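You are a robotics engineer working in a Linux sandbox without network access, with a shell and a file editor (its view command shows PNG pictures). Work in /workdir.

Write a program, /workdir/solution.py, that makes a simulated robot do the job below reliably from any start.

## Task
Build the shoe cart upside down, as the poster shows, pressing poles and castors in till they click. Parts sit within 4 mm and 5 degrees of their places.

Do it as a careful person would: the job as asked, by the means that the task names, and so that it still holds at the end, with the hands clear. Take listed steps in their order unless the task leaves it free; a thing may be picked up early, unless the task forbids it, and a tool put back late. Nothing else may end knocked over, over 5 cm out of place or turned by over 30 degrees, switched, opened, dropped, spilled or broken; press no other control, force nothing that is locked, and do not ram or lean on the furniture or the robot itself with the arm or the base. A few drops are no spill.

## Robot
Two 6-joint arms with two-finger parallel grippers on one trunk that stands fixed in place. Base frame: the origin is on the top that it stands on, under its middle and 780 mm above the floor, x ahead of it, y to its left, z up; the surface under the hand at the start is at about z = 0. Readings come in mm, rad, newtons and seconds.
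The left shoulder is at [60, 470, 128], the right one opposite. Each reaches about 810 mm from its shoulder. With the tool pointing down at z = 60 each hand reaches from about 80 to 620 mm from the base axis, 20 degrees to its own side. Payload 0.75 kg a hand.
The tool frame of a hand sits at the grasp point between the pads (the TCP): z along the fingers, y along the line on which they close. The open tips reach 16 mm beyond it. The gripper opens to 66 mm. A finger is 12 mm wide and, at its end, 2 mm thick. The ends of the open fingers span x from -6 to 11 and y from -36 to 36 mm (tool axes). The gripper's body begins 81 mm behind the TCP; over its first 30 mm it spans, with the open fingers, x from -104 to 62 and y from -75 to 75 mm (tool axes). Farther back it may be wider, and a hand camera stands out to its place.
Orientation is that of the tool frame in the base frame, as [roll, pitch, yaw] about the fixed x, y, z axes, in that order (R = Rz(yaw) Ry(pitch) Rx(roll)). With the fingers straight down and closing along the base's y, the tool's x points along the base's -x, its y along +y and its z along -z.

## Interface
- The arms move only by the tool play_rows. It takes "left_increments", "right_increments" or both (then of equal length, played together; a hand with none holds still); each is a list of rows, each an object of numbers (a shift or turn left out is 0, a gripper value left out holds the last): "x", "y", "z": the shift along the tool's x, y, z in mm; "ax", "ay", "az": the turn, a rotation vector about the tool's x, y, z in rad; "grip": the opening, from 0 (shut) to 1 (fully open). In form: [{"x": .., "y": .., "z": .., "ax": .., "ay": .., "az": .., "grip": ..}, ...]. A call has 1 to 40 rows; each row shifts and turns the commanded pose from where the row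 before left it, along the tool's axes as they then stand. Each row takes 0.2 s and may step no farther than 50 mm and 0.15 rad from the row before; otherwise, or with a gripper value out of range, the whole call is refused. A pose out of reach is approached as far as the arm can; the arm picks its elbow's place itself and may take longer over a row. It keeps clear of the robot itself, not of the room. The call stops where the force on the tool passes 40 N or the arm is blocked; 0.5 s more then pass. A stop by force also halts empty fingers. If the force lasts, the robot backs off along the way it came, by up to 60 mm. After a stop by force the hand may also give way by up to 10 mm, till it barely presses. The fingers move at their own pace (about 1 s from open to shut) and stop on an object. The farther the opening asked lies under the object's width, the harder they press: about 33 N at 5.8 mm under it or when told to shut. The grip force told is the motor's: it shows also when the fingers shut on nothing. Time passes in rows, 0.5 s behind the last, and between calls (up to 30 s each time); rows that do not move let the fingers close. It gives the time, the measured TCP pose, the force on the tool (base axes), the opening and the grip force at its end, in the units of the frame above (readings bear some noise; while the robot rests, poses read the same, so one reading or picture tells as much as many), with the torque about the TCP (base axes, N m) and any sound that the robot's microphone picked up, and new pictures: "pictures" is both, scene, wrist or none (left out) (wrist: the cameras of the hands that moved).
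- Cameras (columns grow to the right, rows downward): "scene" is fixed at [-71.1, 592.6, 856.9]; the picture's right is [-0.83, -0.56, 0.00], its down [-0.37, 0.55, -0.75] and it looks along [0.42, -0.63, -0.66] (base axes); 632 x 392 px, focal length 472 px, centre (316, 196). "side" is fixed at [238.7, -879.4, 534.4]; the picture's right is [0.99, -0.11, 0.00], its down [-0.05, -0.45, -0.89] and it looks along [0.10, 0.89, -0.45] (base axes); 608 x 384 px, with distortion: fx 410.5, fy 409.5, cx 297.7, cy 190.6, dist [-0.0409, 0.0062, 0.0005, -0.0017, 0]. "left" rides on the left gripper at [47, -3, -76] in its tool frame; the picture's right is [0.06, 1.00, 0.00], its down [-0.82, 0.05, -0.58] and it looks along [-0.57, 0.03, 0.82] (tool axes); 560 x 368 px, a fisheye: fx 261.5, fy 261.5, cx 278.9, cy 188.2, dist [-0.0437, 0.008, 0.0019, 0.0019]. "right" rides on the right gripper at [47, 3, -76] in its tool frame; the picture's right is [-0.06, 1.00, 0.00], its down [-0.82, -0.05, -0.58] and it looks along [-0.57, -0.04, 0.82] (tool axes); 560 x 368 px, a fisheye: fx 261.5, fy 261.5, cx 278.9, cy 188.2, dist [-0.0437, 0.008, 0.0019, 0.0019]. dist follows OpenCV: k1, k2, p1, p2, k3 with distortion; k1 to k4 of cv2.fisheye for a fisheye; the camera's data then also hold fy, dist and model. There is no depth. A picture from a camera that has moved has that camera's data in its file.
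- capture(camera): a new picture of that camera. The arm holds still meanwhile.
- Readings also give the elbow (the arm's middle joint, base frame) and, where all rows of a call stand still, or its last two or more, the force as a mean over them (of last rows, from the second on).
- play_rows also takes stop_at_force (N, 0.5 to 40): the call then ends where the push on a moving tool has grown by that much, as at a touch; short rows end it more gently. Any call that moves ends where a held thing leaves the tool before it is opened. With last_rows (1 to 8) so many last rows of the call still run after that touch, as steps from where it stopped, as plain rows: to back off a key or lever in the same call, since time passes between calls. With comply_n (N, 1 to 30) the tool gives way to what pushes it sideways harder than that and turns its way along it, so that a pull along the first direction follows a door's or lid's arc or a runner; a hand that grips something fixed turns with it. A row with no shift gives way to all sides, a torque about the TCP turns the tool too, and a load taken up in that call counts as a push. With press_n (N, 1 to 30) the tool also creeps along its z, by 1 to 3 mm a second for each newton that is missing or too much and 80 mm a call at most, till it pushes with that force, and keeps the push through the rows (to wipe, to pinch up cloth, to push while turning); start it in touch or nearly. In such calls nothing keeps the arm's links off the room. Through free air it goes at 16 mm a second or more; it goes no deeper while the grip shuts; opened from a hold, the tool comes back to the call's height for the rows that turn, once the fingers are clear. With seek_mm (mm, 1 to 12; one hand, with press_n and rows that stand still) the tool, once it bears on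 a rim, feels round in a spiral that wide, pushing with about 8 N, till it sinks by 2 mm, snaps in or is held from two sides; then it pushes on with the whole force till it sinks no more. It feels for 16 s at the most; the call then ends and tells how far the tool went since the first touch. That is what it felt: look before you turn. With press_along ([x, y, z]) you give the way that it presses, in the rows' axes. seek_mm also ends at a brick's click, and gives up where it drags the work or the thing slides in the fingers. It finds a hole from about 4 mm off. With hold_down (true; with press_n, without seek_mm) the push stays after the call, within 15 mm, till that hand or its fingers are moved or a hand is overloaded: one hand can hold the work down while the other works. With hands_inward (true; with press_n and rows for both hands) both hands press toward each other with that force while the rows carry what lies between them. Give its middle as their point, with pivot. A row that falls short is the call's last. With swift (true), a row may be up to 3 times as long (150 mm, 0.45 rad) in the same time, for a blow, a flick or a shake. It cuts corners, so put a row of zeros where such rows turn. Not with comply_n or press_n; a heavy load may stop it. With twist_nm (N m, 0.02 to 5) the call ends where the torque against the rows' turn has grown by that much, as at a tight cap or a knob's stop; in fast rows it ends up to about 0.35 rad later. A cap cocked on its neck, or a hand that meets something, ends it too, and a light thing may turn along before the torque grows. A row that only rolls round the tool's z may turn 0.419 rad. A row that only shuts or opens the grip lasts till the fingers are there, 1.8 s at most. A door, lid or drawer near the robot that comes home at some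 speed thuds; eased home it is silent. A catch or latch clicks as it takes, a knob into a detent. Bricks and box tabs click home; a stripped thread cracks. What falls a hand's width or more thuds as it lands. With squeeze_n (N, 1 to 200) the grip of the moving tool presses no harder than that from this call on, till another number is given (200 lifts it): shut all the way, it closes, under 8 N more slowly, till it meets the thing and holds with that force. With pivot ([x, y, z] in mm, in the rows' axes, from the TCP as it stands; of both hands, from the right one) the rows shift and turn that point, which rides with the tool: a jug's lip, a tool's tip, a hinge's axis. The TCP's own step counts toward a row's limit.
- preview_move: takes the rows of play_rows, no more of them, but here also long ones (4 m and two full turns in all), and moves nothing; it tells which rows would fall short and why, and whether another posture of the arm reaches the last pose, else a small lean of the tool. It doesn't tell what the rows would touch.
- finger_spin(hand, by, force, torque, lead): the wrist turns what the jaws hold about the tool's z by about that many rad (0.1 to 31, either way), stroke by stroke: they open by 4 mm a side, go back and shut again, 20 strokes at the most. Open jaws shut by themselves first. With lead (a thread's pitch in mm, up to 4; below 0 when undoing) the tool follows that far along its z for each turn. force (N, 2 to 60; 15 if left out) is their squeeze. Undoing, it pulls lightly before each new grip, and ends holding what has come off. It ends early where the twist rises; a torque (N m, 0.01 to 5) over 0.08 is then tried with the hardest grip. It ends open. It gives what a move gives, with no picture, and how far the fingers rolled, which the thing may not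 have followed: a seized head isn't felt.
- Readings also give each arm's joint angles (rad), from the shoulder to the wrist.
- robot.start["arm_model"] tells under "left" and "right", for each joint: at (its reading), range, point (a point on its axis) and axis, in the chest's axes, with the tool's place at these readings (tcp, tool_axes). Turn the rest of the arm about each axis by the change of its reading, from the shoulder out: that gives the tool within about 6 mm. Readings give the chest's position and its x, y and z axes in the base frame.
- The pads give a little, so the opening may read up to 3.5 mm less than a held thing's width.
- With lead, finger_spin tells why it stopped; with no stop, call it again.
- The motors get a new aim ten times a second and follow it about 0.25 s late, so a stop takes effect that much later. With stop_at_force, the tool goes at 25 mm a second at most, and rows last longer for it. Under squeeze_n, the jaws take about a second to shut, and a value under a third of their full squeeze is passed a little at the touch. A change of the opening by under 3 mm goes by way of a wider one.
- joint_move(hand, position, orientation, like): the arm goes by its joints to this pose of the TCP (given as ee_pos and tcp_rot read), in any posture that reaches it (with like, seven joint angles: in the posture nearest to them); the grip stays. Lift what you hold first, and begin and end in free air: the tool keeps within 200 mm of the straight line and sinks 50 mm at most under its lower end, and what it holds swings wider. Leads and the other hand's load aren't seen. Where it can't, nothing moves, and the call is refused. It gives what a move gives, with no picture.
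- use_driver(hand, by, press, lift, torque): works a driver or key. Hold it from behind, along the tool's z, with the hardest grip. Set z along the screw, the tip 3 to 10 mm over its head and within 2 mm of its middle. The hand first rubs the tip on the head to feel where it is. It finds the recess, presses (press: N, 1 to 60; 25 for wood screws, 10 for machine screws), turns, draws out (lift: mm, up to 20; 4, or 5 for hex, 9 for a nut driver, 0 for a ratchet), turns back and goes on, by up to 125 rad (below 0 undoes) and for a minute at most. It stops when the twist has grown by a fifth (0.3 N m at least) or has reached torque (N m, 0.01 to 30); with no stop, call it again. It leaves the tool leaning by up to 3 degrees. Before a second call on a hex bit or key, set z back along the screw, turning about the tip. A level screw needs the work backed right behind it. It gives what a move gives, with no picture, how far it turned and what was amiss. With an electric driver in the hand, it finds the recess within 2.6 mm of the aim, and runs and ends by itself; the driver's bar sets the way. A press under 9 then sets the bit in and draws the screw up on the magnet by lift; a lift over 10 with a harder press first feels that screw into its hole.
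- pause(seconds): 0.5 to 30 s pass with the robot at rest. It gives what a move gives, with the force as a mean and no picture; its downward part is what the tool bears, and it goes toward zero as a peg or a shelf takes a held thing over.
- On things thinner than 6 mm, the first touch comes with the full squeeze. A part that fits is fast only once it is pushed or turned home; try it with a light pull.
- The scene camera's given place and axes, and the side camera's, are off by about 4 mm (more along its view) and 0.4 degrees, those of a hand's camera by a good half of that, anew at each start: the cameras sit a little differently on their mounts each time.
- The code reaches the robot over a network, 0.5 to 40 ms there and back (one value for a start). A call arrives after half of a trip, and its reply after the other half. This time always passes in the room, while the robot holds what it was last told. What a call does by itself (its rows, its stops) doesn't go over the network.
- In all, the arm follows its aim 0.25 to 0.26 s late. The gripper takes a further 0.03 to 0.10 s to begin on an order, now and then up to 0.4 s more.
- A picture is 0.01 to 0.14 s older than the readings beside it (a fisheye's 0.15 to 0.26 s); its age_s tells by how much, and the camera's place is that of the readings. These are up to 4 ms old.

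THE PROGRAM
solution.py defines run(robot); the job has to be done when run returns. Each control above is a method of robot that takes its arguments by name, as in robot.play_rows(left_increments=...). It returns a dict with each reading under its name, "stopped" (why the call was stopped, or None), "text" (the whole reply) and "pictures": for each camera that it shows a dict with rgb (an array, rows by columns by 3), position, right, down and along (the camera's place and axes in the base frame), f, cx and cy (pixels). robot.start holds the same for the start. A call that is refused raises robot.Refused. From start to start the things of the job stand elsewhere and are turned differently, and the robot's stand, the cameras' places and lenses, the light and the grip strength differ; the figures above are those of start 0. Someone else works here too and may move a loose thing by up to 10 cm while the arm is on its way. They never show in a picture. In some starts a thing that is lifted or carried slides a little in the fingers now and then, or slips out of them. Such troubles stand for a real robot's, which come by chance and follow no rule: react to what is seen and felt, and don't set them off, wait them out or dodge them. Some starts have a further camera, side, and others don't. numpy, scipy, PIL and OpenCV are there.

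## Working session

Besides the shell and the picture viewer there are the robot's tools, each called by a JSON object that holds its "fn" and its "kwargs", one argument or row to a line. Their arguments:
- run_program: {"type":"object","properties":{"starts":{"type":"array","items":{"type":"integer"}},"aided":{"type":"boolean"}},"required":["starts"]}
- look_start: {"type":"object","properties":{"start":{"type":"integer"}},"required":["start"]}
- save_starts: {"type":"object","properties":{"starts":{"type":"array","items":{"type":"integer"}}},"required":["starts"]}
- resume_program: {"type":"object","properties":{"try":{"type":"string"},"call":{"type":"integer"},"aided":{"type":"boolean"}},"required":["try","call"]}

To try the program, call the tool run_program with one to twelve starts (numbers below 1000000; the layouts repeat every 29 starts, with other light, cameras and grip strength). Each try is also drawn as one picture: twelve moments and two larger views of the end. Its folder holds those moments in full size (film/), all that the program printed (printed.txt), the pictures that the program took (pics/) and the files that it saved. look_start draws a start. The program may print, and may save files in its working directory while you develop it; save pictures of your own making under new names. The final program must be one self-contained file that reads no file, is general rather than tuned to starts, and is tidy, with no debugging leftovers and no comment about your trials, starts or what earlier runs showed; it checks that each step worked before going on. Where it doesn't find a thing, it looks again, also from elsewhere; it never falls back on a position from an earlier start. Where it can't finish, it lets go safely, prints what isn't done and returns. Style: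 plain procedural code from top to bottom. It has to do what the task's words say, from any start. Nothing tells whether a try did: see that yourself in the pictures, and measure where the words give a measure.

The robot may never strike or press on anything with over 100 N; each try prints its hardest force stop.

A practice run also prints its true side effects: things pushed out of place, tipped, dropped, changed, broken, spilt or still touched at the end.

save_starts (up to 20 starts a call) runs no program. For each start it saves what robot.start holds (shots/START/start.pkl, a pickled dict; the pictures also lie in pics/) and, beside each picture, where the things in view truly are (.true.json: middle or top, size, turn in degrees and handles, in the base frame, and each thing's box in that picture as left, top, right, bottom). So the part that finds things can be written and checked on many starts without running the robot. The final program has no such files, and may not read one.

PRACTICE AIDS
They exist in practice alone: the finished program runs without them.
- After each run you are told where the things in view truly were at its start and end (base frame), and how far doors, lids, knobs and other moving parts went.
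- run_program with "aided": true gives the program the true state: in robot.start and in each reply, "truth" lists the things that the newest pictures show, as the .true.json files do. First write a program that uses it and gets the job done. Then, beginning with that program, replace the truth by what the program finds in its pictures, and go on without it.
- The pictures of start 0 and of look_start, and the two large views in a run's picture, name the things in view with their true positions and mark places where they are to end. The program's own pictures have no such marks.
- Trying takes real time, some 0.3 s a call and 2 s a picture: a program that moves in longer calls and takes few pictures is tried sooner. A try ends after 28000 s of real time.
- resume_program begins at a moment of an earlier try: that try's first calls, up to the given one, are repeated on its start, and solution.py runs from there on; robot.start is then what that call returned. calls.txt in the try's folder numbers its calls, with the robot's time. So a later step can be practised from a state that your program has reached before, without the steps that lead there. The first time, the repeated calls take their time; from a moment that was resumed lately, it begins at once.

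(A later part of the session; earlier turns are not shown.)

```bash
cd /workdir; cat src/00* src/10* src/20* src/30* src/40* 2>/dev/null
```

```text
"""Builds the shoe cart upside down: four poles into the white shelf, the blue shelf onto the
poles, then a sleeve and a castor at each corner.

Everything is located by fitting shape models to the edges in the pictures. The same fits
calibrate the arms, and guide each part onto its seat while the free hand's camera watches.
Lengths are in mm, angles in rad, and poses are 4x4 matrices (or stacks of them).
"""
from functools import lru_cache
from itertools import permutations, product
from types import SimpleNamespace as Record

import cv2
import numpy as np
from numpy.linalg import inv, norm
from scipy.optimize import least_squares
from scipy.spatial import ConvexHull
from scipy.spatial.transform import Rotation

DEG = np.pi / 180
S = Record()  # all that is known of the robot and the parts; filled in by begin()


class Trouble(Exception):
    """A step did not work out."""


# ---------------------------------------------------------------- geometry

def unit(v):
    return v / np.maximum(norm(v, axis=-1, keepdims=True), 1e-12)


def grid(*axes):
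    """All combinations of the given values, one to a row."""
    return np.stack(np.meshgrid(*axes, indexing="ij"), -1).reshape(-1, len(axes)).astype(float)


def steps(first, last, step):
    return np.arange(first, last + step / 2, step)


def frame(rotation, position):
    T = np.zeros(np.broadcast_shapes(np.shape(rotation)[:-2], np.shape(position)[:-1]) + (4, 4))
    T[..., :3, :3], T[..., :3, 3], T[..., 3, 3] = rotation, position, 1
    return T


def at(position):
    return frame(np.eye(3), position)


def shift(x=0, y=0, z=0):
    return at(np.stack(np.broadcast_arrays(x, y, z), -1))


def turn(axis, angle):
    i, j = (axis + 1) % 3, (axis + 2) % 3
    T = np.zeros(np.shape(angle) + (4, 4))
    T[..., axis, axis] = T[..., 3, 3] = 1
    T[..., i, i] = T[..., j, j] = np.cos(angle)
    T[..., j, i], T[..., i, j] = np.sin(angle), -np.sin(angle)
    return T


def rx(angle):
    return turn(0, angle)


def ry(angle):
    return turn(1, angle)


def rz(angle):
    return turn(2, angle)


def twist(x):
    """The pose for a shift and a rotation vector."""
    x = np.array(x, float)
    return frame(Rotation.from_rotvec(x[..., 3:]).as_matrix(), x[..., :3])


def untwist(T):
    return np.concatenate([T[..., :3, 3], Rotation.from_matrix(T[..., :3, :3]).as_rotvec()], -1)


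def apply(T, points):
    return np.asarray(points, float) @ np.swapaxes(T[..., :3, :3], -1, -2) + T[..., None, :3, 3]


def heading(T):
    return np.arctan2(T[1, 0], T[0, 0])


def raised(T, height):
    return shift(z=height) @ T


def backed(T, length):
    return T @ shift(z=-length)


def between(A, B, share):
    """Poses on the straight way from A to B."""
    x = untwist(inv(A) @ B)
    return A @ twist(np.multiply.outer(share, x))


# ---------------------------------------------------------------- shapes

def block(x, y, z, corner=0):
    """A box over the given ranges, its upright edges rounded: its middle, half sizes, radius."""
    low, high = np.array([x, y, z], float).T
    return at((low + high) / 2), (high - low) / 2 - [corner, corner, 0], corner


def rod(radius, z, x=0, y=0):
    return block((x - radius, x + radius), (y - radius, y + radius), z, radius)


def moved(T, one):
    return (T @ one[0],) + one[1:]


def ring(radius, z, x=0, y=0, angles=steps(0, 345, 15) * DEG):
    return np.c_[x + radius * np.cos(angles), y + radius * np.sin(angles), np.full(len(angles), z)]


def hull(*points, creased=True):
    """A convex solid: its face planes, and its edges as two ends and two face normals each."""
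    points = np.vstack(points)
    convex = ConvexHull(points)
    face, k = np.nonzero(convex.neighbors > np.arange(len(convex.neighbors))[:, None])
    normals = convex.equations[:, :3]
    edges = np.stack([points[convex.simplices[face, (k + 1) % 3]],
                      points[convex.simplices[face, (k + 2) % 3]],
                      normals[face], normals[convex.neighbors[face, k]]], 1)
    bend = (edges[:, 2] * edges[:, 3]).sum(1)
    middle = points.mean(0)
    return Record(points=points, planes=np.unique(convex.equations.round(5), axis=0),
                  edges=edges[bend < .9999], crease=creased & (bend[bend < .9999] < .6),
                  middle=middle, radius=norm(points - middle, axis=1).max())


def block_hull(one, creased=True):
    T, half, corner = one
    rims = [ring(corner, z, x, y) for x, y, z in grid(*zip(-half, half))]
    return hull(apply(T, np.unique(np.vstack(rims), axis=0)), creased=creased)


def block_balls(one):
    """Balls (x, y, z, radius) that fill a block."""
    T, half, corner = one
    half = half + [corner, corner, 0]
    radius = half.min()
    counts = np.ceil(2 * (half - radius) / max(1.4 * radius, 9)).astype(int) + 1
    centres = grid(*[np.linspace(-a, a, n) for a, n in zip(half - radius, counts)])
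    return np.c_[apply(T, centres), np.full(len(centres), radius)]


def loop(points, normal):
    """A closed line drawn on a face."""
    return np.stack([points, np.roll(points, -1, 0), np.broadcast_to(normal, points.shape)], 1)


def shape(blocks, solids=None, lines=(), step=3, colour=None):
    """Blocks and balls serve to keep clear of a thing, the rest to recognise it."""
    solids = [block_hull(b) for b in blocks] if solids is None else solids
    for one, other in permutations(solids, 2):
        outside = (one.edges[:, :2].mean(1) @ other.planes[:, :3].T + other.planes[:, 3]).max(1) > -.1
        one.edges, one.crease = one.edges[outside], one.crease[outside]
    return Record(blocks=blocks, balls=np.vstack([block_balls(b) for b in blocks]), solids=solids,
                  lines=np.vstack([np.zeros((0, 3, 3)), *lines]), step=step, colour=colour)


def shelf_shape(bore, colour, grooves=()):
    slab = block_hull(block((-180, 180), (-115, 115), (0, 24.2), 13), False)
    bosses = [rod(13.4, (24.2, SHELF_TOP), x, y) for x, y in SOCKETS]
    solids = [slab] + [block_hull(b) for b in bosses]
    for solid in solids:  # a top must not hide the lines that lie just below it
        solid.planes[solid.planes[:, 2] > .9, 3] += 4 if solid is slab else 1.5
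    lines = [loop(ring(bore, 33, x, y)[::-1], (0, 0, 1)) for x, y in SOCKETS]
    lines += [loop(grid((-148, 148), (y - half, y + half), [DECK])[[0, 1, 3, 2]], (0, 0, 1))
              for y, half in grooves]
    return shape([block((-180, 180), (-115, 115), (0, DECK), 13)] + bosses, solids, lines, 5, colour)


def pole_shape():
    tube, tip = rod(8, (0, 260)), rod(5.5, (260, 308))
    point = hull(ring(5.5, 260), ring(5.5, 302), ring(3.5, 308))
    return shape([tube, tip], [block_hull(tube), point], step=4, colour=GREY)


def sleeve_shape():
    bores = [loop(ring(6, 0), (0, 0, -1)), loop(ring(6, 34), (0, 0, 1))]
    return shape([rod(11, (0, 34))], lines=bores, step=2.5, colour=BLACK)


def castor_shape():
    wheels, stem = moved(AXLE, rod(20, (-17.1, 17.1))), rod(3.9, (0, 15))
    arcs = [apply(AXLE, ring(22.4, z, angles=np.linspace(82, 276, 19) * DEG)) for z in (-16.8, 16.8)]
    hood, neck = hull(*arcs, creased=False), hull(ring(10.2, 15), ring(7.8, 38.4))
    lip = [(arcs[0][0], arcs[1][0], (.14, 0, .99))]
    return shape([moved(AXLE, rod(21.5, (-17.5, 17.5))), rod(10.2, (15, 36)), stem],
                 [block_hull(wheels), hood, neck, block_hull(stem)], [lip], 2.5, CREAM)


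def rack_shape():
    """The board with the poles' cradles and the castors' bar, about the middle of the poles."""
    board, bar = block((-175, 167), (-80, 190), (-28, -20)), block((-165, 165), (145, 173), (-20, 0))
    cradles = [block((x - 6, x + 6), (-74, 74), (-20, -3)) for x in (-112, 67)]
    return shape([board, bar] + cradles, [block_hull(board), block_hull(bar)], step=6, colour=WOOD)


@lru_cache(None)
def finger_shape(gap):
    """Both fingers in the tool frame, at an opening of so many whole mm."""
    pieces = [((-3, 9.5), (0, 4), (9, 17)), ((-6, 12.5), (0, 8), (-2, 9)),
              ((-10, 16), (0, 13), (-18, -2)), ((-15, 21), (0, 21), (-38, -18)),
              ((-19, 26), (4, 30), (-81, -38))]
    blade = np.array([(8.4, 0, 17), (-1.5, 0, 17), (8.4, 1.5, 17), (-1.5, 1.5, 17), (21, 6, -38),
                      (21, 21, -38), (-19, 6.5, -57), (-19, 22, -57), (10, 6, -60)])
    knuckle = np.vstack([ring(12, y, 14, -48)[:, [0, 2, 1]] for y in (7.5, 30)])
    root = grid((-19, 23), (7, 28), (-57, -75))
    blocks = [block(x, sorted(side * (np.array(y) + gap / 2)), z)
              for side in (1, -1) for x, y, z in pieces]
    solids = [hull((points + [0, gap / 2, 0]) * [1, side, 1], creased=False)
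              for points in (blade, knuckle, root) for side in (1, -1)]
    return shape(blocks, solids)


# A part's frame has z up as the part is fitted, and its origin at the part's lower end.
SOCKETS = np.array([(166.2, 101.3), (166.2, -101.3), (-166.2, 101.3), (-166.2, -101.3)])
DECK, SHELF_TOP = 20.5, 34
AXLE = shift(11.7, 0, 46.2) @ rx(90 * DEG)  # the frame of a castor's wheels, z along the axle
# Colours: brightness, redness and greenness against the white shelf (as logarithms), and their spread.
WHITE = (-.1, .02, 0), (.4, .13, .05)
BLUE = (-.2, -.35, .02), (.45, .17, .06)
GREY = (-.5, .01, 0), (.28, .12, .04)
BLACK = (-1.65, .01, -.015), (.6, .18, .06)
CREAM = (-.3, .18, .047), (.45, .11, .03)
WOOD = (-.68, .49, .03), (.6, .2, .06)
DARKEST = -1.9
SHAPES = {"white shelf": shelf_shape(8.3, WHITE), "blue shelf": shelf_shape(6.4, BLUE),
          "pole": pole_shape(), "sleeve": sleeve_shape(), "castor": castor_shape(),
          "rack": rack_shape()}
GROOVED = shelf_shape(6.4, BLUE, ((-99.7, .6), (-40, 1), (40, 1)))  # the blue shelf from near by
# The cylinder by which a small part is first recognised, and where it is in the part.
DRUMS = {"sleeve": (shape([rod(11, (-17, 17))], step=2.5, colour=BLACK), shift(z=17)),
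         "castor": (shape([rod(21.4, (-17, 17))], step=3.5, colour=CREAM), AXLE)}

PALM = shape([block((-25, 25), (-76, 76), (-117, -81)), block((28, 64), (-12, 12), (-102, -76)),
              block((-42, 20), (-22, 22), (-152, -117)), block((-122, -40), (-22, 22), (-152, -98)),
              rod(42, (-240, -150))])
FOREARM = shape([rod(34, (0, 270)), rod(45, (-40, 110))])
UPPER_ARM = shape([rod(48, (190, 330))])
ARM_BASE = shape([rod(105, (-128, -105)), rod(70, (-105, 45))])
MAST = shape([rod(55, (0, 105)), moved(shift(10, 0, 85) @ ry(-19 * DEG), rod(25, (0, 700)))])

# The room, about the wall's foot abreast of the white shelf: the wall, the lamp over the table,
# the corner in which the tall things stand, and the low clutter on either side.
TABLE = block((-300, 900), (-1200, 1200), (-100, 0))
FURNITURE = [block((0, 200), (-1200, 1200), (0, 1200)), block((-180, 0), (-205, 595), (600, 1200)),
             block((-178, 0), (405, 1200), (0, 280))]
SIDE_CLUTTER = [block((-590, 0), (-1200, -425), (0, 50)), block((-590, 0), (455, 1200), (0, 50))]


# ---------------------------------------------------------------- the arms' kinematics

OTHER = {"left": "right", "right": "left"}
SENSE = {"left": -1, "right": 1}
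SHOULDER = {"left": shift(60, 470, 128), "right": shift(60, -470, 128)}
UPPER_LENGTH, FOREARM_LENGTH, HAND_LENGTH, ELBOW_OFFSET = 305.94, 300, 199.7, .1974
# The ranges used keep the elbow bent, and the wrist on one side of its singularity.
LOW = np.array([-1.6, -1.5, .48, -2.95, .3, -2.95])
HIGH = np.array([2.4, 1.15, 2.8, 2.95, 2.12, 2.95])
REST = np.array([-.1, -.55, 1.75, 0, 1.75, 0])
BACKLASH = np.array([.25, .14, .13, .22, .15, .5]) * DEG
STIFFNESS = np.array([100, 200, 400, 72, 125, 30])  # N m / rad

# An arm's errors: six joint offsets, the sag of shoulder and elbow, the tool's shift and tilt,
# and the base's shift and tilt.
ERROR_SPREAD = np.array([.02, .008, .008, .04, .04, .04, .01, .01,
                         1.5, 1.5, 3, .003, .003, 4, 4, 3, .003, .003])


def links(hand, q):
    """The frames of the upper arm, the forearm and the tool, for joints as they are read."""
    q, sense = np.moveaxis(q, -1, 0), SENSE[hand]
    upper = SHOULDER[hand] @ rz(sense * q[0]) @ ry(q[1] + ELBOW_OFFSET)
    fore = upper @ shift(z=UPPER_LENGTH) @ ry(q[2] - ELBOW_OFFSET)
    wrist = fore @ shift(z=FOREARM_LENGTH) @ rz(sense * q[3]) @ ry(q[4]) @ rz(sense * q[5])
    return upper, fore, wrist @ shift(z=HAND_LENGTH)


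def read_pose(hand, q):
    return links(hand, q)[2]


def leverage(q):
    """How strongly the arm's weight turns each joint."""
    q = np.moveaxis(q, -1, 0)
    sin, cos = np.sin(q[1] + q[2]), np.cos(q[1] + q[2])
    elbow = sin + .27 * (sin * np.cos(q[4]) + cos * np.sin(q[4]) * np.cos(q[3]))
    return np.stack([0 * sin, elbow + 1.2 * np.sin(q[1] + ELBOW_OFFSET), elbow,
                     sin * np.sin(q[3]) * np.sin(q[4]),
                     sin * np.cos(q[3]) * np.cos(q[4]) + cos * np.sin(q[4]), 0 * sin], -1)


def joint_errors(q, errors):
    return errors[:6] + leverage(q) * [0, .5 * errors[6], .4 * errors[7], .004, -.007, 0]


def end_errors(hand, errors):
    """How the arm's base and its tool lie off their places."""
    base = SHOULDER[hand] @ twist(np.r_[errors[13:], 0]) @ inv(SHOULDER[hand])
    return base, twist(np.r_[errors[8:13], 0])


def true_pose(hand, q, errors=None):
    errors = S.errors[hand] if errors is None else errors
    base, tip = end_errors(hand, errors)
    return base @ read_pose(hand, q + joint_errors(q, errors)) @ tip


def tool(hand):
    return true_pose(hand, S.q[hand])


def posture(hand, T):
    """The joint readings at which the tool truly is at T, and whether the arm can take them."""
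    base, tip = end_errors(hand, S.errors[hand])
    T, sense = inv(base @ SHOULDER[hand]) @ T @ inv(tip), SENSE[hand]
    x, y, z = np.moveaxis(backed(T, HAND_LENGTH)[..., :3, 3], -1, 0)
    a, b, c = UPPER_LENGTH, FOREARM_LENGTH, np.sqrt(x * x + y * y + z * z)
    yaw, lean = np.arctan2(y, x), np.arctan2(np.hypot(x, y), z)
    upper = lean - np.arccos(np.clip((a * a + c * c - b * b) / (2 * a * c), -1, 1))
    fore = lean + np.arccos(np.clip((b * b + c * c - a * a) / (2 * b * c), -1, 1))
    W = ry(-fore) @ rz(-yaw) @ T
    q = np.stack([sense * yaw, upper - ELBOW_OFFSET, fore - upper + ELBOW_OFFSET,
                  sense * np.arctan2(W[..., 1, 2], W[..., 0, 2]),
                  np.arccos(np.clip(W[..., 2, 2], -1, 1)),
                  sense * np.arctan2(W[..., 2, 1], -W[..., 2, 0])], -1)
    q = q - joint_errors(q, S.errors[hand])
    return q, ((q > LOW) & (q < HIGH)).all(-1)


def strain(q):
    """A cost that grows as a posture nears the ends of the joints' ranges."""
    room = np.minimum(q - LOW, HIGH - q) / [.2, .2, .6, .3, .3, .3]
    return (np.clip(1 - room, 0, 1) ** 2).sum(-1)


def jacobian(hand, q, pose=np.eye(4)):
    """For each joint's turn, the motion of a point that has that pose in the tool's frame."""
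    poses = read_pose(hand, q + np.vstack([np.zeros(6), 1e-4 * np.eye(6)])) @ pose
    return (poses[1:, :3, 3] - poses[0, :3, 3]) * 1e4


def bend_under(hand, q, force):
    """How far the joints give to a force on the tool."""
    return jacobian(hand, q) @ force / STIFFNESS / 1000


def lead(hand, q, way):
    """How far the command has to lie beyond the joints for weight and for friction."""
    lever = leverage(q)
    weight = lever * [0, -14.5, 0, 6, -4.8, 0] + [0, 0, -6.5, 0, 0, 0]
    friction = [3.2, 8, 5.7, 3.2, 4, 4.5] + np.abs(lever) * [0, 7, 2.5, 3, 0, 0]
    load = WEIGHT[S.held[hand].kind] if S.held[hand] else 0
    return (weight + way * friction) / 1000 + way * BACKLASH + bend_under(hand, q, [0, 0, load])


# ---------------------------------------------------------------- what stands where

WEIGHT = {"blue shelf": 4, "pole": .6, "sleeve": .1, "castor": .3}  # N
MIDDLE = {"white shelf": 17, "blue shelf": 17, "pole": 154, "sleeve": 17, "castor": 40, "rack": 0}
FIXTURES = [(MAST, np.eye(4))] + [(ARM_BASE, SHOULDER[hand]) for hand in OTHER]


def new_part(kind, pose):
    """A part's pose is given in the frame of what it is on: the table, the cart or a hand."""
    part = Record(kind=kind, on="table", pose=pose, corner=None, inspected=False, misses=0)
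    S.parts.append(part)
    return part


def place_of(part):
    if part.on == "table":
        return part.pose
    return (S.white.pose if part.on == "cart" else tool(part.on)) @ part.pose


def middle_of(part):
    return (place_of(part) @ shift(z=MIDDLE[part.kind]))[:3, 3]


def body(part):
    return SHAPES[part.kind], place_of(part)


def hand_bodies(T, gap):
    return [(finger_shape(round(gap)), T), (PALM, T)]


def arm_bodies(hand, q=None):
    q = S.q[hand] if q is None else q
    upper, fore, _ = links(hand, q)
    return [(UPPER_ARM, upper), (FOREARM, fore)] + hand_bodies(true_pose(hand, q), opening(hand))


def blocks_of(bodies):
    return [moved(T, one) for form, T in bodies for one in form.blocks]


def cart_core():
    """A block that keeps the arms from reaching through the cart, unless a part has fallen into it."""
    core = [moved(S.white.pose, block((-120, 120), (-50, 50), (0, 268)))]
    inside = any(clearance(np.r_[middle_of(p), 55][None], core) < 0
                 for p in S.parts if p.on == "table" and p.kind in DRUMS)
    return [] if inside else core


def built_cart():
    """The blocks of the poles and the blue shelf as they will stand."""
    bodies = [(SHAPES["pole"], S.white.pose @ shift(x, y, SEAT["pole"])) for x, y in SOCKETS]
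    return blocks_of(bodies + [(SHAPES["blue shelf"], S.white.pose @ shift(z=SEAT["blue shelf"]))]) + cart_core()


def obstacles(hand=None, but=None):
    """The blocks that an arm has to keep clear of; with no hand named, the arms are left out."""
    bodies = FIXTURES + (arm_bodies(OTHER[hand]) if hand else [])
    bodies += [body(part) for part in S.parts if part is not but
               and (part.on not in OTHER or part.on == OTHER.get(hand))]
    return [TABLE] + S.furniture + blocks_of(bodies) + (cart_core() if S.blue.on == "cart" else [])


def clearance(balls, blocks, far=40):
    """For each set of balls, its least distance from the blocks, told up to far."""
    flat = balls.reshape(-1, 4).T.astype(np.float32)
    least = np.full(flat.shape[1], far, np.float32)
    reach = flat[3] + far
    for T, half, corner in blocks:
        extent = np.abs(T[:3, :3]) @ (half + [corner, corner, 0])
        near = np.flatnonzero(np.abs(flat[1] - np.float32(T[1, 3])) - reach < extent[1])
        for k in (2, 0):
            near = near[np.abs(flat[k, near] - T[k, 3]) - reach[near] < extent[k]]
        if len(near):
            x, y, z = np.abs(T[:3, :3].T @ (flat[:3, near] - T[:3, 3:])) - half[:, None]
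            side = np.hypot(x.clip(0), y.clip(0)) + np.maximum(x, y).clip(None, 0) - corner
            distance = np.hypot(side.clip(0), z.clip(0)) + np.maximum(side, z).clip(None, 0)
            least[near] = np.minimum(least[near], distance - flat[3, near])
    return least.reshape(balls.shape[:-1]).min(-1)


def balls_at(form, T, pad=0):
    centres = apply(T, form.balls[:, :3])
    return np.concatenate([centres, 0 * centres[..., :1] + form.balls[:, 3:] + pad], -1)


def forearm_clearance(hand, q, kind, pose):
    """The room between the forearm and a part that its hand holds at that pose."""
    _, fore, T = links(hand, q)
    return clearance(balls_at(SHAPES[kind], inv(fore) @ T @ pose), FOREARM.blocks)


def arm_clearance(hand, q, gap, blocks, load=None, in_transit=False):
    """The room round an arm at q. Only in transit must fingers and load stay over the clutter."""
    upper, fore, _ = links(hand, q)
    T = true_pose(hand, q)
    clutter = [moved(shift(z=S.clutter_height if in_transit else 18), TABLE)] + S.clutter
    bulk = [balls_at(UPPER_ARM, upper, 6), balls_at(FOREARM, fore, 6), balls_at(PALM, T, 6)]
    fine = [balls_at(finger_shape(round(gap)), T)]
    fine += [balls_at(SHAPES[load.kind], T @ load.pose)] if load else []
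    room = np.minimum(clearance(np.concatenate(bulk, -2), blocks + clutter),
                      clearance(np.concatenate(fine, -2), blocks + clutter * in_transit))
    return np.minimum(room, forearm_clearance(hand, q, load.kind, load.pose)) if load else room


# ---------------------------------------------------------------- paths

JOINT_SCALE = np.array([550, 550, 450, 220, 260, 130])  # roughly how far the hand sweeps, mm / rad


def sweep(a, b):
    return norm((a - b) * JOINT_SCALE, axis=-1)


def route(hand, goal, margin):
    """Postures that lead to the goal with the margin kept, or None. Two random trees are grown."""
    blocks, start = obstacles(hand), S.q[hand].copy()

    def room(q):
        return arm_clearance(hand, q, opening(hand), blocks, S.held[hand], True)

    ends = np.array([start, goal])
    room_at_ends = room(ends) - 1.5

    def free_part(a, b):
        """The postures from a toward b that are free, and whether they get there."""
        q = np.linspace(a, b, int(sweep(a, b) / margin) + 2)[1:]
        needed = (room_at_ends + .12 * sweep(q[:, None], ends)).min(1).clip(None, margin)
        count = np.r_[room(q) >= needed, False].argmin()
        return q[:count], count == len(q)

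    def grow(tree, target, length):
        k = sweep(np.array([branch[-1] for branch in tree]), target).argmin()
        root = tree[k][-1]
        share = min(1, length / max(sweep(root, target), 1e-6))
        q, arrived = free_part(root, root + (target - root) * share)
        if len(q):
            tree.append(tree[k] + [q[-1]])
        return len(q) > 0, arrived

    trees, path = ([[start]], [[goal]]), None
    for k in range(900):
        near, far = trees[k % 2], trees[1 - k % 2]
        centre = ends[S.random.integers(2)] if k % 3 else REST
        sample = np.clip(centre + S.random.normal(size=6) * [.4, .4, .4, .8, .6, .8], LOW, HIGH)
        if (k == 0 or grow(near, sample, 220)[0]) and grow(far, near[-1][-1], np.inf)[1]:
            path = trees[0][-1] + trees[1][-1][-2::-1]
            break
    for _ in range(30 if path else 0):
        if len(path) < 3:
            break
        i, j = sorted(S.random.choice(len(path) - 1, 2, replace=False))
        a, b = (path[k] + (path[k + 1] - path[k]) * S.random.random() for k in (i, j))
        if free_part(path[i], path[j + 1])[1]:
            path = path[:i + 1] + path[j + 1:]
        elif free_part(a, b)[1]:
            path = path[:i + 1] + [a, b] + path[j + 1:]
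    return path and path[1:]
```

```bash
cd /workdir; cat src/50* src/60*
```

```text
# ---------------------------------------------------------------- moving the arms

def read_joints(hand):
    return np.delete(np.array(S.reply[hand + "_joint angles"], float), 2)


def opening(hand):
    return S.reply[hand + "_finger_gap"]


def call(control, **arguments):
    """Use a control of the robot, and keep track of the joints within their backlash."""
    try:
        reply = getattr(S.robot, control)(**arguments)
    except S.robot.Refused as refusal:
        raise Trouble(f"{control} was refused: {refusal}")
    S.reply = {**S.reply, **reply}
    heard = " ".join(line for line in reply["text"].splitlines() if line.startswith("heard"))
    S.clicks += heard.count("snap") + heard.count("click") - heard.count("pop")
    for hand in OTHER:
        q = read_joints(hand)
        S.q[hand] = np.clip(S.q[hand], q - BACKLASH, q + BACKLASH)
    return reply


def take_up(hand):
    """Command the joints to where they are, so that the commanded posture is known."""
    q = read_joints(hand)
    S.command[hand], S.trim[hand] = q + lead(hand, q, 0), np.zeros(6)
    T = read_pose(hand, S.command[hand])
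    call("joint_move", hand=hand, position=T[:3, 3].tolist(),
         orientation=Rotation.from_matrix(T[:3, :3]).as_euler("xyz").tolist(),
         like=np.insert(S.command[hand], 2, 0).tolist())


def play(hand, rows):
    """Play rows. After a stop the commanded posture is not known, so it is set anew."""
    for first in range(0, len(rows), 40):
        reply = call("play_rows", **{hand + "_increments": rows[first:first + 40]})
        if reply["stopped"]:
            take_up(hand)
            raise Trouble(f"the {hand} arm stopped: {reply['stopped']}")


def drive(hand, commands, pace):
    """Lead the command through the given postures, by about pace mm a row."""
    way = [S.command[hand]]
    for q in commands:
        probe = read_pose(hand, np.linspace(way[-1], q, 9))
        moves = 8 * untwist(inv(probe[:-1]) @ probe[1:])
        count = max(norm(moves[:, :3], axis=1).max() / pace, np.abs(q - way[-1]).max() / .16,
                    norm(moves[:, 3:], axis=1).max() / min(.13, pace / 200))
        way += list(np.linspace(way[-1], q, int(count) + 2)[1:])
    poses = read_pose(hand, np.array(way))
    play(hand, [dict(zip(("x", "y", "z", "ax", "ay", "az"), row))
                for row in untwist(inv(poses[:-1]) @ poses[1:]).tolist()])
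    S.command[hand] = way[-1]


def follow(hand, path, pace):
    """Take the joints through the postures, leading them by what weight and friction take."""
    way = np.vstack([S.q[hand], path])
    signs = np.clip(np.diff(way, axis=0) / .002, -1, 1)
    drive(hand, [q + lead(hand, q, sign) + S.trim[hand] for q, sign in zip(path, signs)], pace)
    last_run = np.zeros(6)
    for q in way:
        last_run = np.where(np.abs(way[-1] - q) > .012, np.sign(way[-1] - q), last_run)
    turned = (last_run != 0) & (last_run * (way[-1] - way[0]) < .012)
    S.q[hand] = np.where(turned, read_joints(hand) - last_run * BACKLASH, S.q[hand])


def within_limits(q):
    """Whether the joints can go there at a pinch."""
    return np.all((q > LOW - .09) & (q < HIGH + .07))


def reach(hand, T):
    q = posture(hand, T)[0]
    if not within_limits(q):
        raise Trouble(f"out of the {hand} arm's reach")
    return q


def travel(hand, goal):
    """Go to a posture, round all that is in the way."""
    if sweep(S.q[hand], goal) > 8:
        path = route(hand, goal, S.margin) or route(hand, goal, S.margin / 2)
        if not path:
            raise Trouble(f"no way for the {hand} arm")
        S.trim[hand] = np.zeros(6)
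        follow(hand, path, 30 if S.held[hand] else 42)


def straight_way(start, poses, pace):
    """Poses about pace apart on the straight ways from the start through the given ones."""
    way = [start]
    for T in np.reshape(poses, (-1, 4, 4)):
        count = int(norm(untwist(inv(way[-1]) @ T) * [1, 1, 1, 150, 150, 150]) / pace) + 1
        way += list(between(way[-1], T, np.arange(1, count + 1) / count))
    return np.array(way[1:])


def glide(hand, poses, pace):
    """Go straight to a tool pose, or through several."""
    way = reach(hand, straight_way(tool(hand), poses, pace))
    if np.abs(np.diff(np.vstack([S.q[hand], way]), axis=0)).max() > 1:
        raise Trouble(f"the {hand} wrist cannot turn that way")
    follow(hand, way, 1.5 * pace)


def settle(hand, T, onward, points, tolerance, pace=15):
    """Bring points that ride on the tool just to where they are with the tool at T. As the joints
    stick, all take a short run in the way in which they are to go on. Gives these ways."""
    q, beyond = reach(hand, np.array([T, at(4 * onward) @ T]))
    way, across = np.where(beyond > q, 1, -1), np.eye(3) - .7 * np.outer(onward, onward)
    runs = ((2 * q - beyond - way * 1.5 / JOINT_SCALE, -way), (q, way))
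    for k in range(4):
        back, there = (goal + lead(hand, q, sign) + S.trim[hand] for goal, sign in runs)
        drive(hand, [back] * 2 + [there] * 4, pace)
        S.q[hand] = read_joints(hand) - way * BACKLASH
        misses = (apply(tool(hand), points) - apply(T, points)) @ across
        if norm(misses, axis=1).max() < tolerance * (1 + k / 4):
            break
        S.trim[hand] = np.clip(S.trim[hand] + .85 * (q - S.q[hand]), -.03, .03)
    return way


def relax(hand):
    """Command the arm to where it is, so that it neither pushes nor pulls."""
    drive(hand, [S.q[hand] + lead(hand, S.q[hand], 0) + S.trim[hand]], 8)


def set_fingers(hand, gap):
    play(hand, [{"grip": float(np.clip(gap / 66, 0, 1))}])


def rest(hand):
    travel(hand, REST)
    if not S.held[hand] and opening(hand) < 60:
        set_fingers(hand, 66)


# ---------------------------------------------------------------- pictures

def project(lens, points):
    """Pixels of points that are given in the camera's frame."""
    x, y, z = np.moveaxis(points, -1, 0)
    k = lens.get("dist")
    if lens.get("model") == "fisheye":
        radius = np.hypot(x, y) + 1e-9
        angle = np.arctan2(radius, z)
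        scale = angle * np.polyval([*k[::-1], 1], angle * angle) / radius
        u, v = x * scale, y * scale
    else:
        u, v = (np.clip(a / np.maximum(z, 1), -1.3, 1.3) for a in (x, y))
        if k is not None:
            square = u * u + v * v
            scale = np.polyval([k[4], k[1], k[0], 1], square)
            u, v = (u * scale + 2 * k[2] * u * v + k[3] * (square + 2 * u * u),
                    v * scale + 2 * k[3] * u * v + k[2] * (square + 2 * v * v))
    return np.stack([lens["cx"] + lens["f"] * u, lens["cy"] + lens.get("fy", lens["f"]) * v], -1)


def sample(image, pixels):
    """The image's values between its pixels; 0 outside it."""
    flat = pixels.reshape(-1, 2).astype(np.float32)
    table = np.pad(flat, ((0, 512 - len(flat) % 512), (0, 0))).reshape(-1, 512, 2)
    values = cv2.remap(image, table, None, cv2.INTER_LINEAR).reshape((-1,) + image.shape[2:])
    return values[:len(flat)].reshape(pixels.shape[:-1] + image.shape[2:])


def blur(image, sigma):
    return cv2.GaussianBlur(image, (0, 0), sigma)


def camera_pose(picture):
    u, _, v = np.linalg.svd(np.array([picture[k] for k in ("right", "down", "along")]).T)
    return frame(u @ v, picture["position"])


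def silhouette(lens, solids, T, grow):
    """Where solids at the camera-frame pose T lie in the picture."""
    mask = np.zeros(lens["rgb"].shape[:2], np.uint8)
    share = np.linspace(0, 1, 5)[:, None, None]
    for solid in solids:
        points = solid.edges[:, 0] * share + solid.edges[:, 1] * (1 - share)
        pixels = project(lens, apply(T, points.reshape(-1, 3)))
        cv2.fillConvexPoly(mask, cv2.convexHull(pixels.round().astype(np.int32)), 1)
    return cv2.dilate(mask, cv2.getStructuringElement(cv2.MORPH_ELLIPSE, (2 * grow + 1,) * 2)) > 0


def free_area(hand, gap, tips_free=False):
    """The part of a hand camera's picture that shows neither its fingers nor the lens's rim."""
    lens, area = S.lenses[hand], np.zeros(S.lenses[hand]["rgb"].shape[:2], np.float32)
    rows, columns = np.indices(area.shape)
    area[3:-3, 3:-3] = (np.hypot(columns - lens["cx"], rows - lens["cy"]) <= 272)[3:-3, 3:-3]
    fingers = finger_shape(round(gap)).solids[2 * tips_free:]
    return area * ~silhouette(lens, fingers, inv(S.mount[hand]), 12 if tips_free else 4)


def share_in_view(hand, gap, points):
    """How plainly the hand's camera sees points that are given in its frame, on the average."""
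    return sample(blur(free_area(hand, gap), 6), project(S.lenses[hand], points)).mean(-1)


def make_view(camera, picture, tips_free=False):
    """A picture made ready for fitting, with the camera's pose and the arms that may hide things."""
    rgb = blur(picture["rgb"].astype(np.float32), .7)
    red, green, blue = np.moveaxis(rgb, -1, 0)
    hues = blur(np.dstack([2 * (red - blue), 3 * green - 1.5 * (red + blue)]), .7)
    view = Record(camera=camera, lens=picture, features=np.dstack([rgb.mean(2), hues]),
                  tints=np.log(rgb + 8) @ np.float32([[1 / 3, 1, -.5], [1 / 3, 0, 1], [1 / 3, -1, -.5]]),
                  level=blur(rgb.mean(2), 4) + 25, fields={}, usable=np.zeros(red.shape, np.float32),
                  pose=camera_pose(picture), spread=np.array([4, 4, 6, .007, .007, .007]),
                  arms=[b for hand in OTHER if hand != camera for b in arm_bodies(hand)])
    view.usable[3:-3, 3:-3] = 1
    if camera in OTHER:
        view.q, view.pose = S.q[camera].copy(), tool(camera) @ S.mount[camera]
        view.spread = np.array([2, 2, 2, .008, .008, .008])
        view.usable = free_area(camera, opening(camera), tips_free)
    dx, dy = (cv2.Sobel(view.features, -1, *d) / 8 / view.level[..., None] for d in ((1, 0), (0, 1)))
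    xx, xy, yy = (blur((a * b).sum(2), 1.2) * view.usable for a, b in ((dx, dx), (dx, dy), (dy, dy)))
    view.grain = np.dstack([xx - yy, 2 * xy]) / (xx + yy + .03 ** 2)[..., None]
    return view


def take(*cameras):
    """New views, taken once the arms have come to rest."""
    call("pause", seconds=.5)
    return [make_view(c, call("capture", camera=c)["pictures"][c]) for c in cameras]


def likeness(view, colour):
    """How much each pixel has the colour, from 0 to 1."""
    if colour not in view.fields:
        tints = np.maximum(view.tints - S.white_tint[view.camera], [DARKEST, -9, -9])
        view.fields[colour] = np.exp(-.3 * np.float32(((tints - colour[0]) / colour[1]) ** 2).sum(2) ** 1.5)
    return view.fields[colour]


def edge_field(view, colour, softness):
    """For each pixel the grain of the picture's edges, and the way in which the colour ends."""
    if (colour, softness) not in view.fields:
        like = blur(likeness(view, colour), 1.2)
        fall = np.dstack([-.35 * cv2.Sobel(like, -1, *d) * view.usable for d in ((1, 0), (0, 1))])
        view.fields[colour, softness] = blur(np.dstack([view.grain, fall]), softness)
    return view.fields[colour, softness]


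# ---------------------------------------------------------------- fitting shapes to edges

def hidden(bodies, eye, points):
    """Which of the points have one of the bodies between them and the eye."""
    result = np.zeros(len(points), bool)
    length = norm(points - eye, axis=1)
    rays = (points - eye) / length[:, None]
    for form, T in bodies:
        origin, local = (eye - T[:3, 3]) @ T[:3, :3], rays @ T[:3, :3]
        for solid in form.solids:
            middle = solid.middle - origin
            near = np.flatnonzero(middle @ middle - (local @ middle) ** 2 < solid.radius ** 2)
            if len(near):
                slope = local[near] @ solid.planes[:, :3].T + 1e-9
                depth = -(solid.planes[:, :3] @ origin + solid.planes[:, 3] + .15) / slope
                enter = np.where(slope < 0, depth, 0).max(1)
                leave = np.where(slope > 0, depth, np.inf).min(1)
                result[near] |= (enter < leave) & (enter < length[near] - 1)
    return result


def contour(form, eye):
    """Points on the shape's edges that face the eye, and the steps along them, anticlockwise."""
    pieces = [form.lines[(unit(eye - form.lines[:, 0]) * form.lines[:, 2]).sum(1) > .12, :2]]
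    for solid in form.solids:
        one, two = (((eye - solid.edges[:, 0]) * solid.edges[:, k]).sum(1) > 0 for k in (2, 3))
        ends = solid.edges[(one != two) | (one & two & solid.crease), :2]
        inward = (np.cross(ends[:, 1] - ends[:, 0], eye - ends[:, 0]) * (solid.middle - ends[:, 0])).sum(1)
        pieces.append(np.where(inward[:, None, None] < 0, ends, ends[:, ::-1]))
    a, b = np.vstack(pieces).transpose(1, 0, 2)
    count = np.maximum(1, np.round(norm(b - a, axis=1) / form.step)).astype(int)
    k = np.repeat(np.arange(len(a)), count)
    along = ((b - a) / count[:, None])[k]
    return a[k] + along * (np.arange(len(k)) - (np.cumsum(count) - count)[k] + .5)[:, None], along


def edges(view, camera, bodies, others):
    """The bodies' edge points that the camera sees: in space, in the picture, normals, weights."""
    eye, points, along = camera[:3, 3], [], []
    for form, T in bodies:
        p, a = contour(form, (eye - T[:3, 3]) @ T[:3, :3])
        points.append(apply(T, p))
        along.append(a @ T[:3, :3].T)
    points, along = np.vstack(points), np.vstack(along)
    local = apply(inv(camera), points)
    pixels = project(view.lens, local)
    tangent = (project(view.lens, local + .02 * along @ camera[:3, :3]) - pixels) * 50
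    seen = (sample(view.usable, pixels) > .9) & (local[:, 2] > 5) & (norm(tangent, axis=1) > .2)
    seen[seen] = ~hidden(bodies + others + view.arms, eye, points[seen])
    return (points[seen], pixels[seen], unit(tangent[seen])[:, ::-1] * [-1, 1],
            np.minimum(norm(tangent[seen], axis=1) / 4, 1))


def nearest_edge(view, pixels, normals, span):
    """How far along each normal the picture has an edge, and how clear that is."""
    offsets = steps(-span - 1.5, span + 1.5, .5)
    line = pixels[:, None] + normals[:, None] * offsets[:, None]
    side = normals[:, None, ::-1] * [1, -1]
    values = sum(sample(view.features, line + k * side) for k in (-1, 0, 1)) / 3
    slope = norm(values[:, 4:] - values[:, :-4], axis=2) / 2
    slope *= (sample(view.usable, line[:, 2:-2]) > .9) / (sample(view.level, pixels)[:, None] + 1e-3)
    before, here, after, offsets = slope[:, :-2], slope[:, 1:-1], slope[:, 2:], offsets[3:-3]
    peak = (here >= before) & (here > after) & (here > .012)
    best = (peak * here / (here + .08) * np.exp(-1.4 * (offsets / span) ** 2)).argmax(1)
    a, b, c, found = (m[np.arange(len(best)), best] for m in (before, here, after, peak))
    offset = offsets[best] + .25 * (a - c) / np.minimum(a - 2 * b + c, -1e-6)
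    return found * offset, found * b / (b + .04)


def thing(parts, pivot, spread, pose=None):
    """Parts that move as one in a fit, about the pivot and by about the spread along its axes."""
    move = np.eye(4) if pose is None else pose @ inv(place_of(parts[0]))
    return Record(parts=parts, pose=pivot, spread=np.array(spread, float),
                  bodies=[(SHAPES[p.kind], inv(pivot) @ move @ place_of(p)) for p in parts])


def placed(item, pose):
    return [(form, pose @ T) for form, T in item.bodies]


def bystanders(things):
    """The bodies that are not being fitted, but may hide those that are."""
    fitted = {id(part) for item in things for part in item.parts}
    return [body(part) for part in S.parts if id(part) not in fitted]


def fit(views, things, spans=(6, 4, 3, 2, 2)):
    """Adjust the cameras and the things together till the things' edges lie on the pictures'.

    Gives the cameras' and the things' new poses, each first part's pose, how much of each thing's
    outline was found (and, by view, found and expected) and the covariance of the adjustments.
    """
    items, n, others = views + things, len(views), bystanders(things)
    spread = np.array([item.spread for item in items])
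    x, prior = np.zeros(spread.size), np.eye(spread.size)
    poses, tally = np.array([item.pose for item in items]), np.zeros((n, len(things), 2))
    for span in spans:
        rows, bodies = [], [placed(item, T) for item, T in zip(things, poses[n:])]
        for i, j in np.ndindex(n, len(things)):
            view, rest_of = views[i], sum(bodies[:j] + bodies[j + 1:], others)
            points, pixels, normals, weight = edges(view, poses[i], bodies[j], rest_of)
            offset, clear = nearest_edge(view, pixels, normals, span)
            tally[i, j] = weight @ (clear * np.exp(-offset ** 2 / 2)), weight.sum()
            local = apply(inv(poses[i]), points)
            nudged = project(view.lens, local[:, None] + .01 * np.eye(3)) - pixels[:, None]
            pull = (nudged * normals[:, None]).sum(2) * 100 @ poses[i, :3, :3].T
            slopes = np.zeros((len(points),) + spread.shape)
            for k, sign in ((i, -1), (n + j, 1)):
                moment = np.cross(points - poses[k, :3, 3], pull)
                slopes[:, k] = sign * np.c_[pull @ poses[k, :3, :3], moment @ poses[k, :3, :3]]
            rows.append(((slopes * spread).reshape(len(points), x.size), offset, weight * clear))
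        slopes, offset, weight = (np.concatenate(column) for column in zip(*rows))
        change = 0 * x
        for scale in np.maximum(span / np.array([1, 2, 3.5, 3.5]), .6):
            trust = weight / ((1 + ((offset - slopes @ change) / scale) ** 2) * (1 + span / 4)) ** 2
            information = slopes.T @ (slopes * trust[:, None]) + prior
            change = np.linalg.solve(information, slopes.T @ (trust * offset) - x)
        x, poses = x + change, poses @ twist(change.reshape(-1, 6) * spread)
    found, expected = tally.sum(0).T
    return Record(cameras=poses[:n], poses=poses[n:], tally=tally, effort=x @ x,
                  places=[T @ item.bodies[0][1] for item, T in zip(things, poses[n:])],
                  scores=found / (expected + 3),
                  covariance=inv(information) * np.outer(spread, spread))


def agreement(views, item, moves, softness=.1, count=100):
    """How well the thing's outline suits edges and colours after each of the given small moves."""
    total, weights = np.zeros(len(moves)), 3
    bodies, others = placed(item, item.pose), bystanders([item])
    for view, colour in product(views, {form.colour: None for form, _ in bodies}):
        own = [b for b in bodies if b[0].colour == colour]
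        points, _, normals, weight = edges(view, view.pose, own, bodies + others)
        some = slice(None, None, len(points) // count + 1)
        x, y = normals[some].T
        pixels = project(view.lens, apply(inv(view.pose) @ moves, points[some]))
        field = sample(edge_field(view, colour, softness), pixels)
        expected = np.c_[x * x - y * y, 2 * x * y, x, y] * weight[some, None] * some.step
        total += field.reshape(len(moves), -1) @ expected.ravel()
        weights += weight.sum()
    return total / weights


def about(pivot, offsets):
    """Moves by the given shifts and turns in the pivot's frame."""
    return pivot @ twist(offsets) @ inv(pivot)


def aligned(view, item, span):
    """The view with its hand turned at the wrist, by up to span, so that it best suits the thing."""
    turns = grid([0], [0], [0], *[steps(-span, span, .011)] * 2, steps(-span, span, .02))
    wrist = backed(view.pose @ inv(S.mount[view.camera]), HAND_LENGTH)
    moves = about(frame(view.pose[:3, :3], wrist[:3, 3]), turns[norm(turns, axis=1) <= span])
    best = moves[agreement([view], item, moves, 2.5).argmax()]
    return Record(**{**vars(view), "pose": inv(best) @ view.pose})


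def search(views, item, company=(), seeds=3):
    """The best fit of a thing that may lie off by its whole spread, along with other things."""
    offsets = np.zeros((1, 6))
    for scale, softness in ((1, 2.5), (.35, 1.2), (.12, .1)):
        parents = offsets[np.arange(1000) % len(offsets)]
        tries = np.vstack([offsets, parents + S.random.normal(size=(1000, 6)) * item.spread * scale])
        merit = agreement(views, item, about(item.pose, tries), softness)
        merit -= .002 * ((tries / item.spread) ** 2).sum(1)
        offsets = []
        while len(offsets) < 12 and merit.max() > -np.inf:
            offsets.append(tries[merit.argmax()])
            merit[norm((tries - offsets[-1]) / item.spread, axis=1) < scale + .2] = -np.inf
        offsets = np.array(offsets)
    starts = [item] + [Record(**{**vars(item), "pose": item.pose @ twist(x)}) for x in offsets[:seeds]]
    return max((fit(views, [start, *company]) for start in starts), key=lambda f: f.scores.sum())


# ---------------------------------------------------------------- choosing where to look from

def look_at(hand, point, distance, elevations=(50, 90), unlike=(), show=None, novelty=None, avoid=()):
    """Bring a hand's camera to where it sees the point, from another side than the given eyes
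    and clear of the bodies to avoid. Gives the view, or None."""
    n, draw = 5000, S.random.uniform
    show = point + grid(*[(-20, 20)] * 3) if show is None else show
    lengths = distance * draw(.85, 1.5, n)
    T = (at(point) @ rz(draw(-np.pi, np.pi, n)) @ ry(np.pi / 2 + draw(*elevations, n) * DEG)
         @ shift(z=-lengths) @ rz(draw(-np.pi, np.pi, n)) @ rx(draw(-12, 12, n) * DEG)
         @ ry(draw(12, 50, n) * DEG) @ at(-S.mount[hand][:3, 3]))
    q, possible = posture(hand, T)
    q, cameras, lengths = q[possible], T[possible] @ S.mount[hand], lengths[possible]
    eyes = cameras[:, :3, 3]
    cost = 2.5 * lengths / distance + .5 * strain(q) + sweep(q, S.q[hand]) / 900
    cost += 6 * (1 - share_in_view(hand, opening(hand), apply(inv(cameras), show)))
    cost += novelty(q) if novelty else 0
    for eye in unlike:
        cost += 3 * (unit(eyes - point) @ unit(eye - point)) ** 2
    best, blocks = [], obstacles(hand) + blocks_of(avoid)
    for some in np.array_split(cost.argsort(), 5):
        if len(best) < 25 and len(some):
            room = arm_clearance(hand, q[some], opening(hand), blocks, S.held[hand], True)
            best = [*best, *some[room > S.margin]][:25]
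    screens = FIXTURES + arm_bodies(OTHER[hand])
    screens += [body(p) for p in S.parts if norm(middle_of(p) - point) > 30]
    probes = point + 11 * np.vstack([np.eye(3)[:2], -np.eye(3)[:2], [0, 0, 0]])
    best.sort(key=lambda k: cost[k] + 3 * hidden(screens, eyes[k], probes).mean())
    for k in best[:3]:
        try:
            travel(hand, q[k])
            return take(hand)[0]
        except Trouble as trouble:
            print("looking from elsewhere:", trouble)
    return None
```

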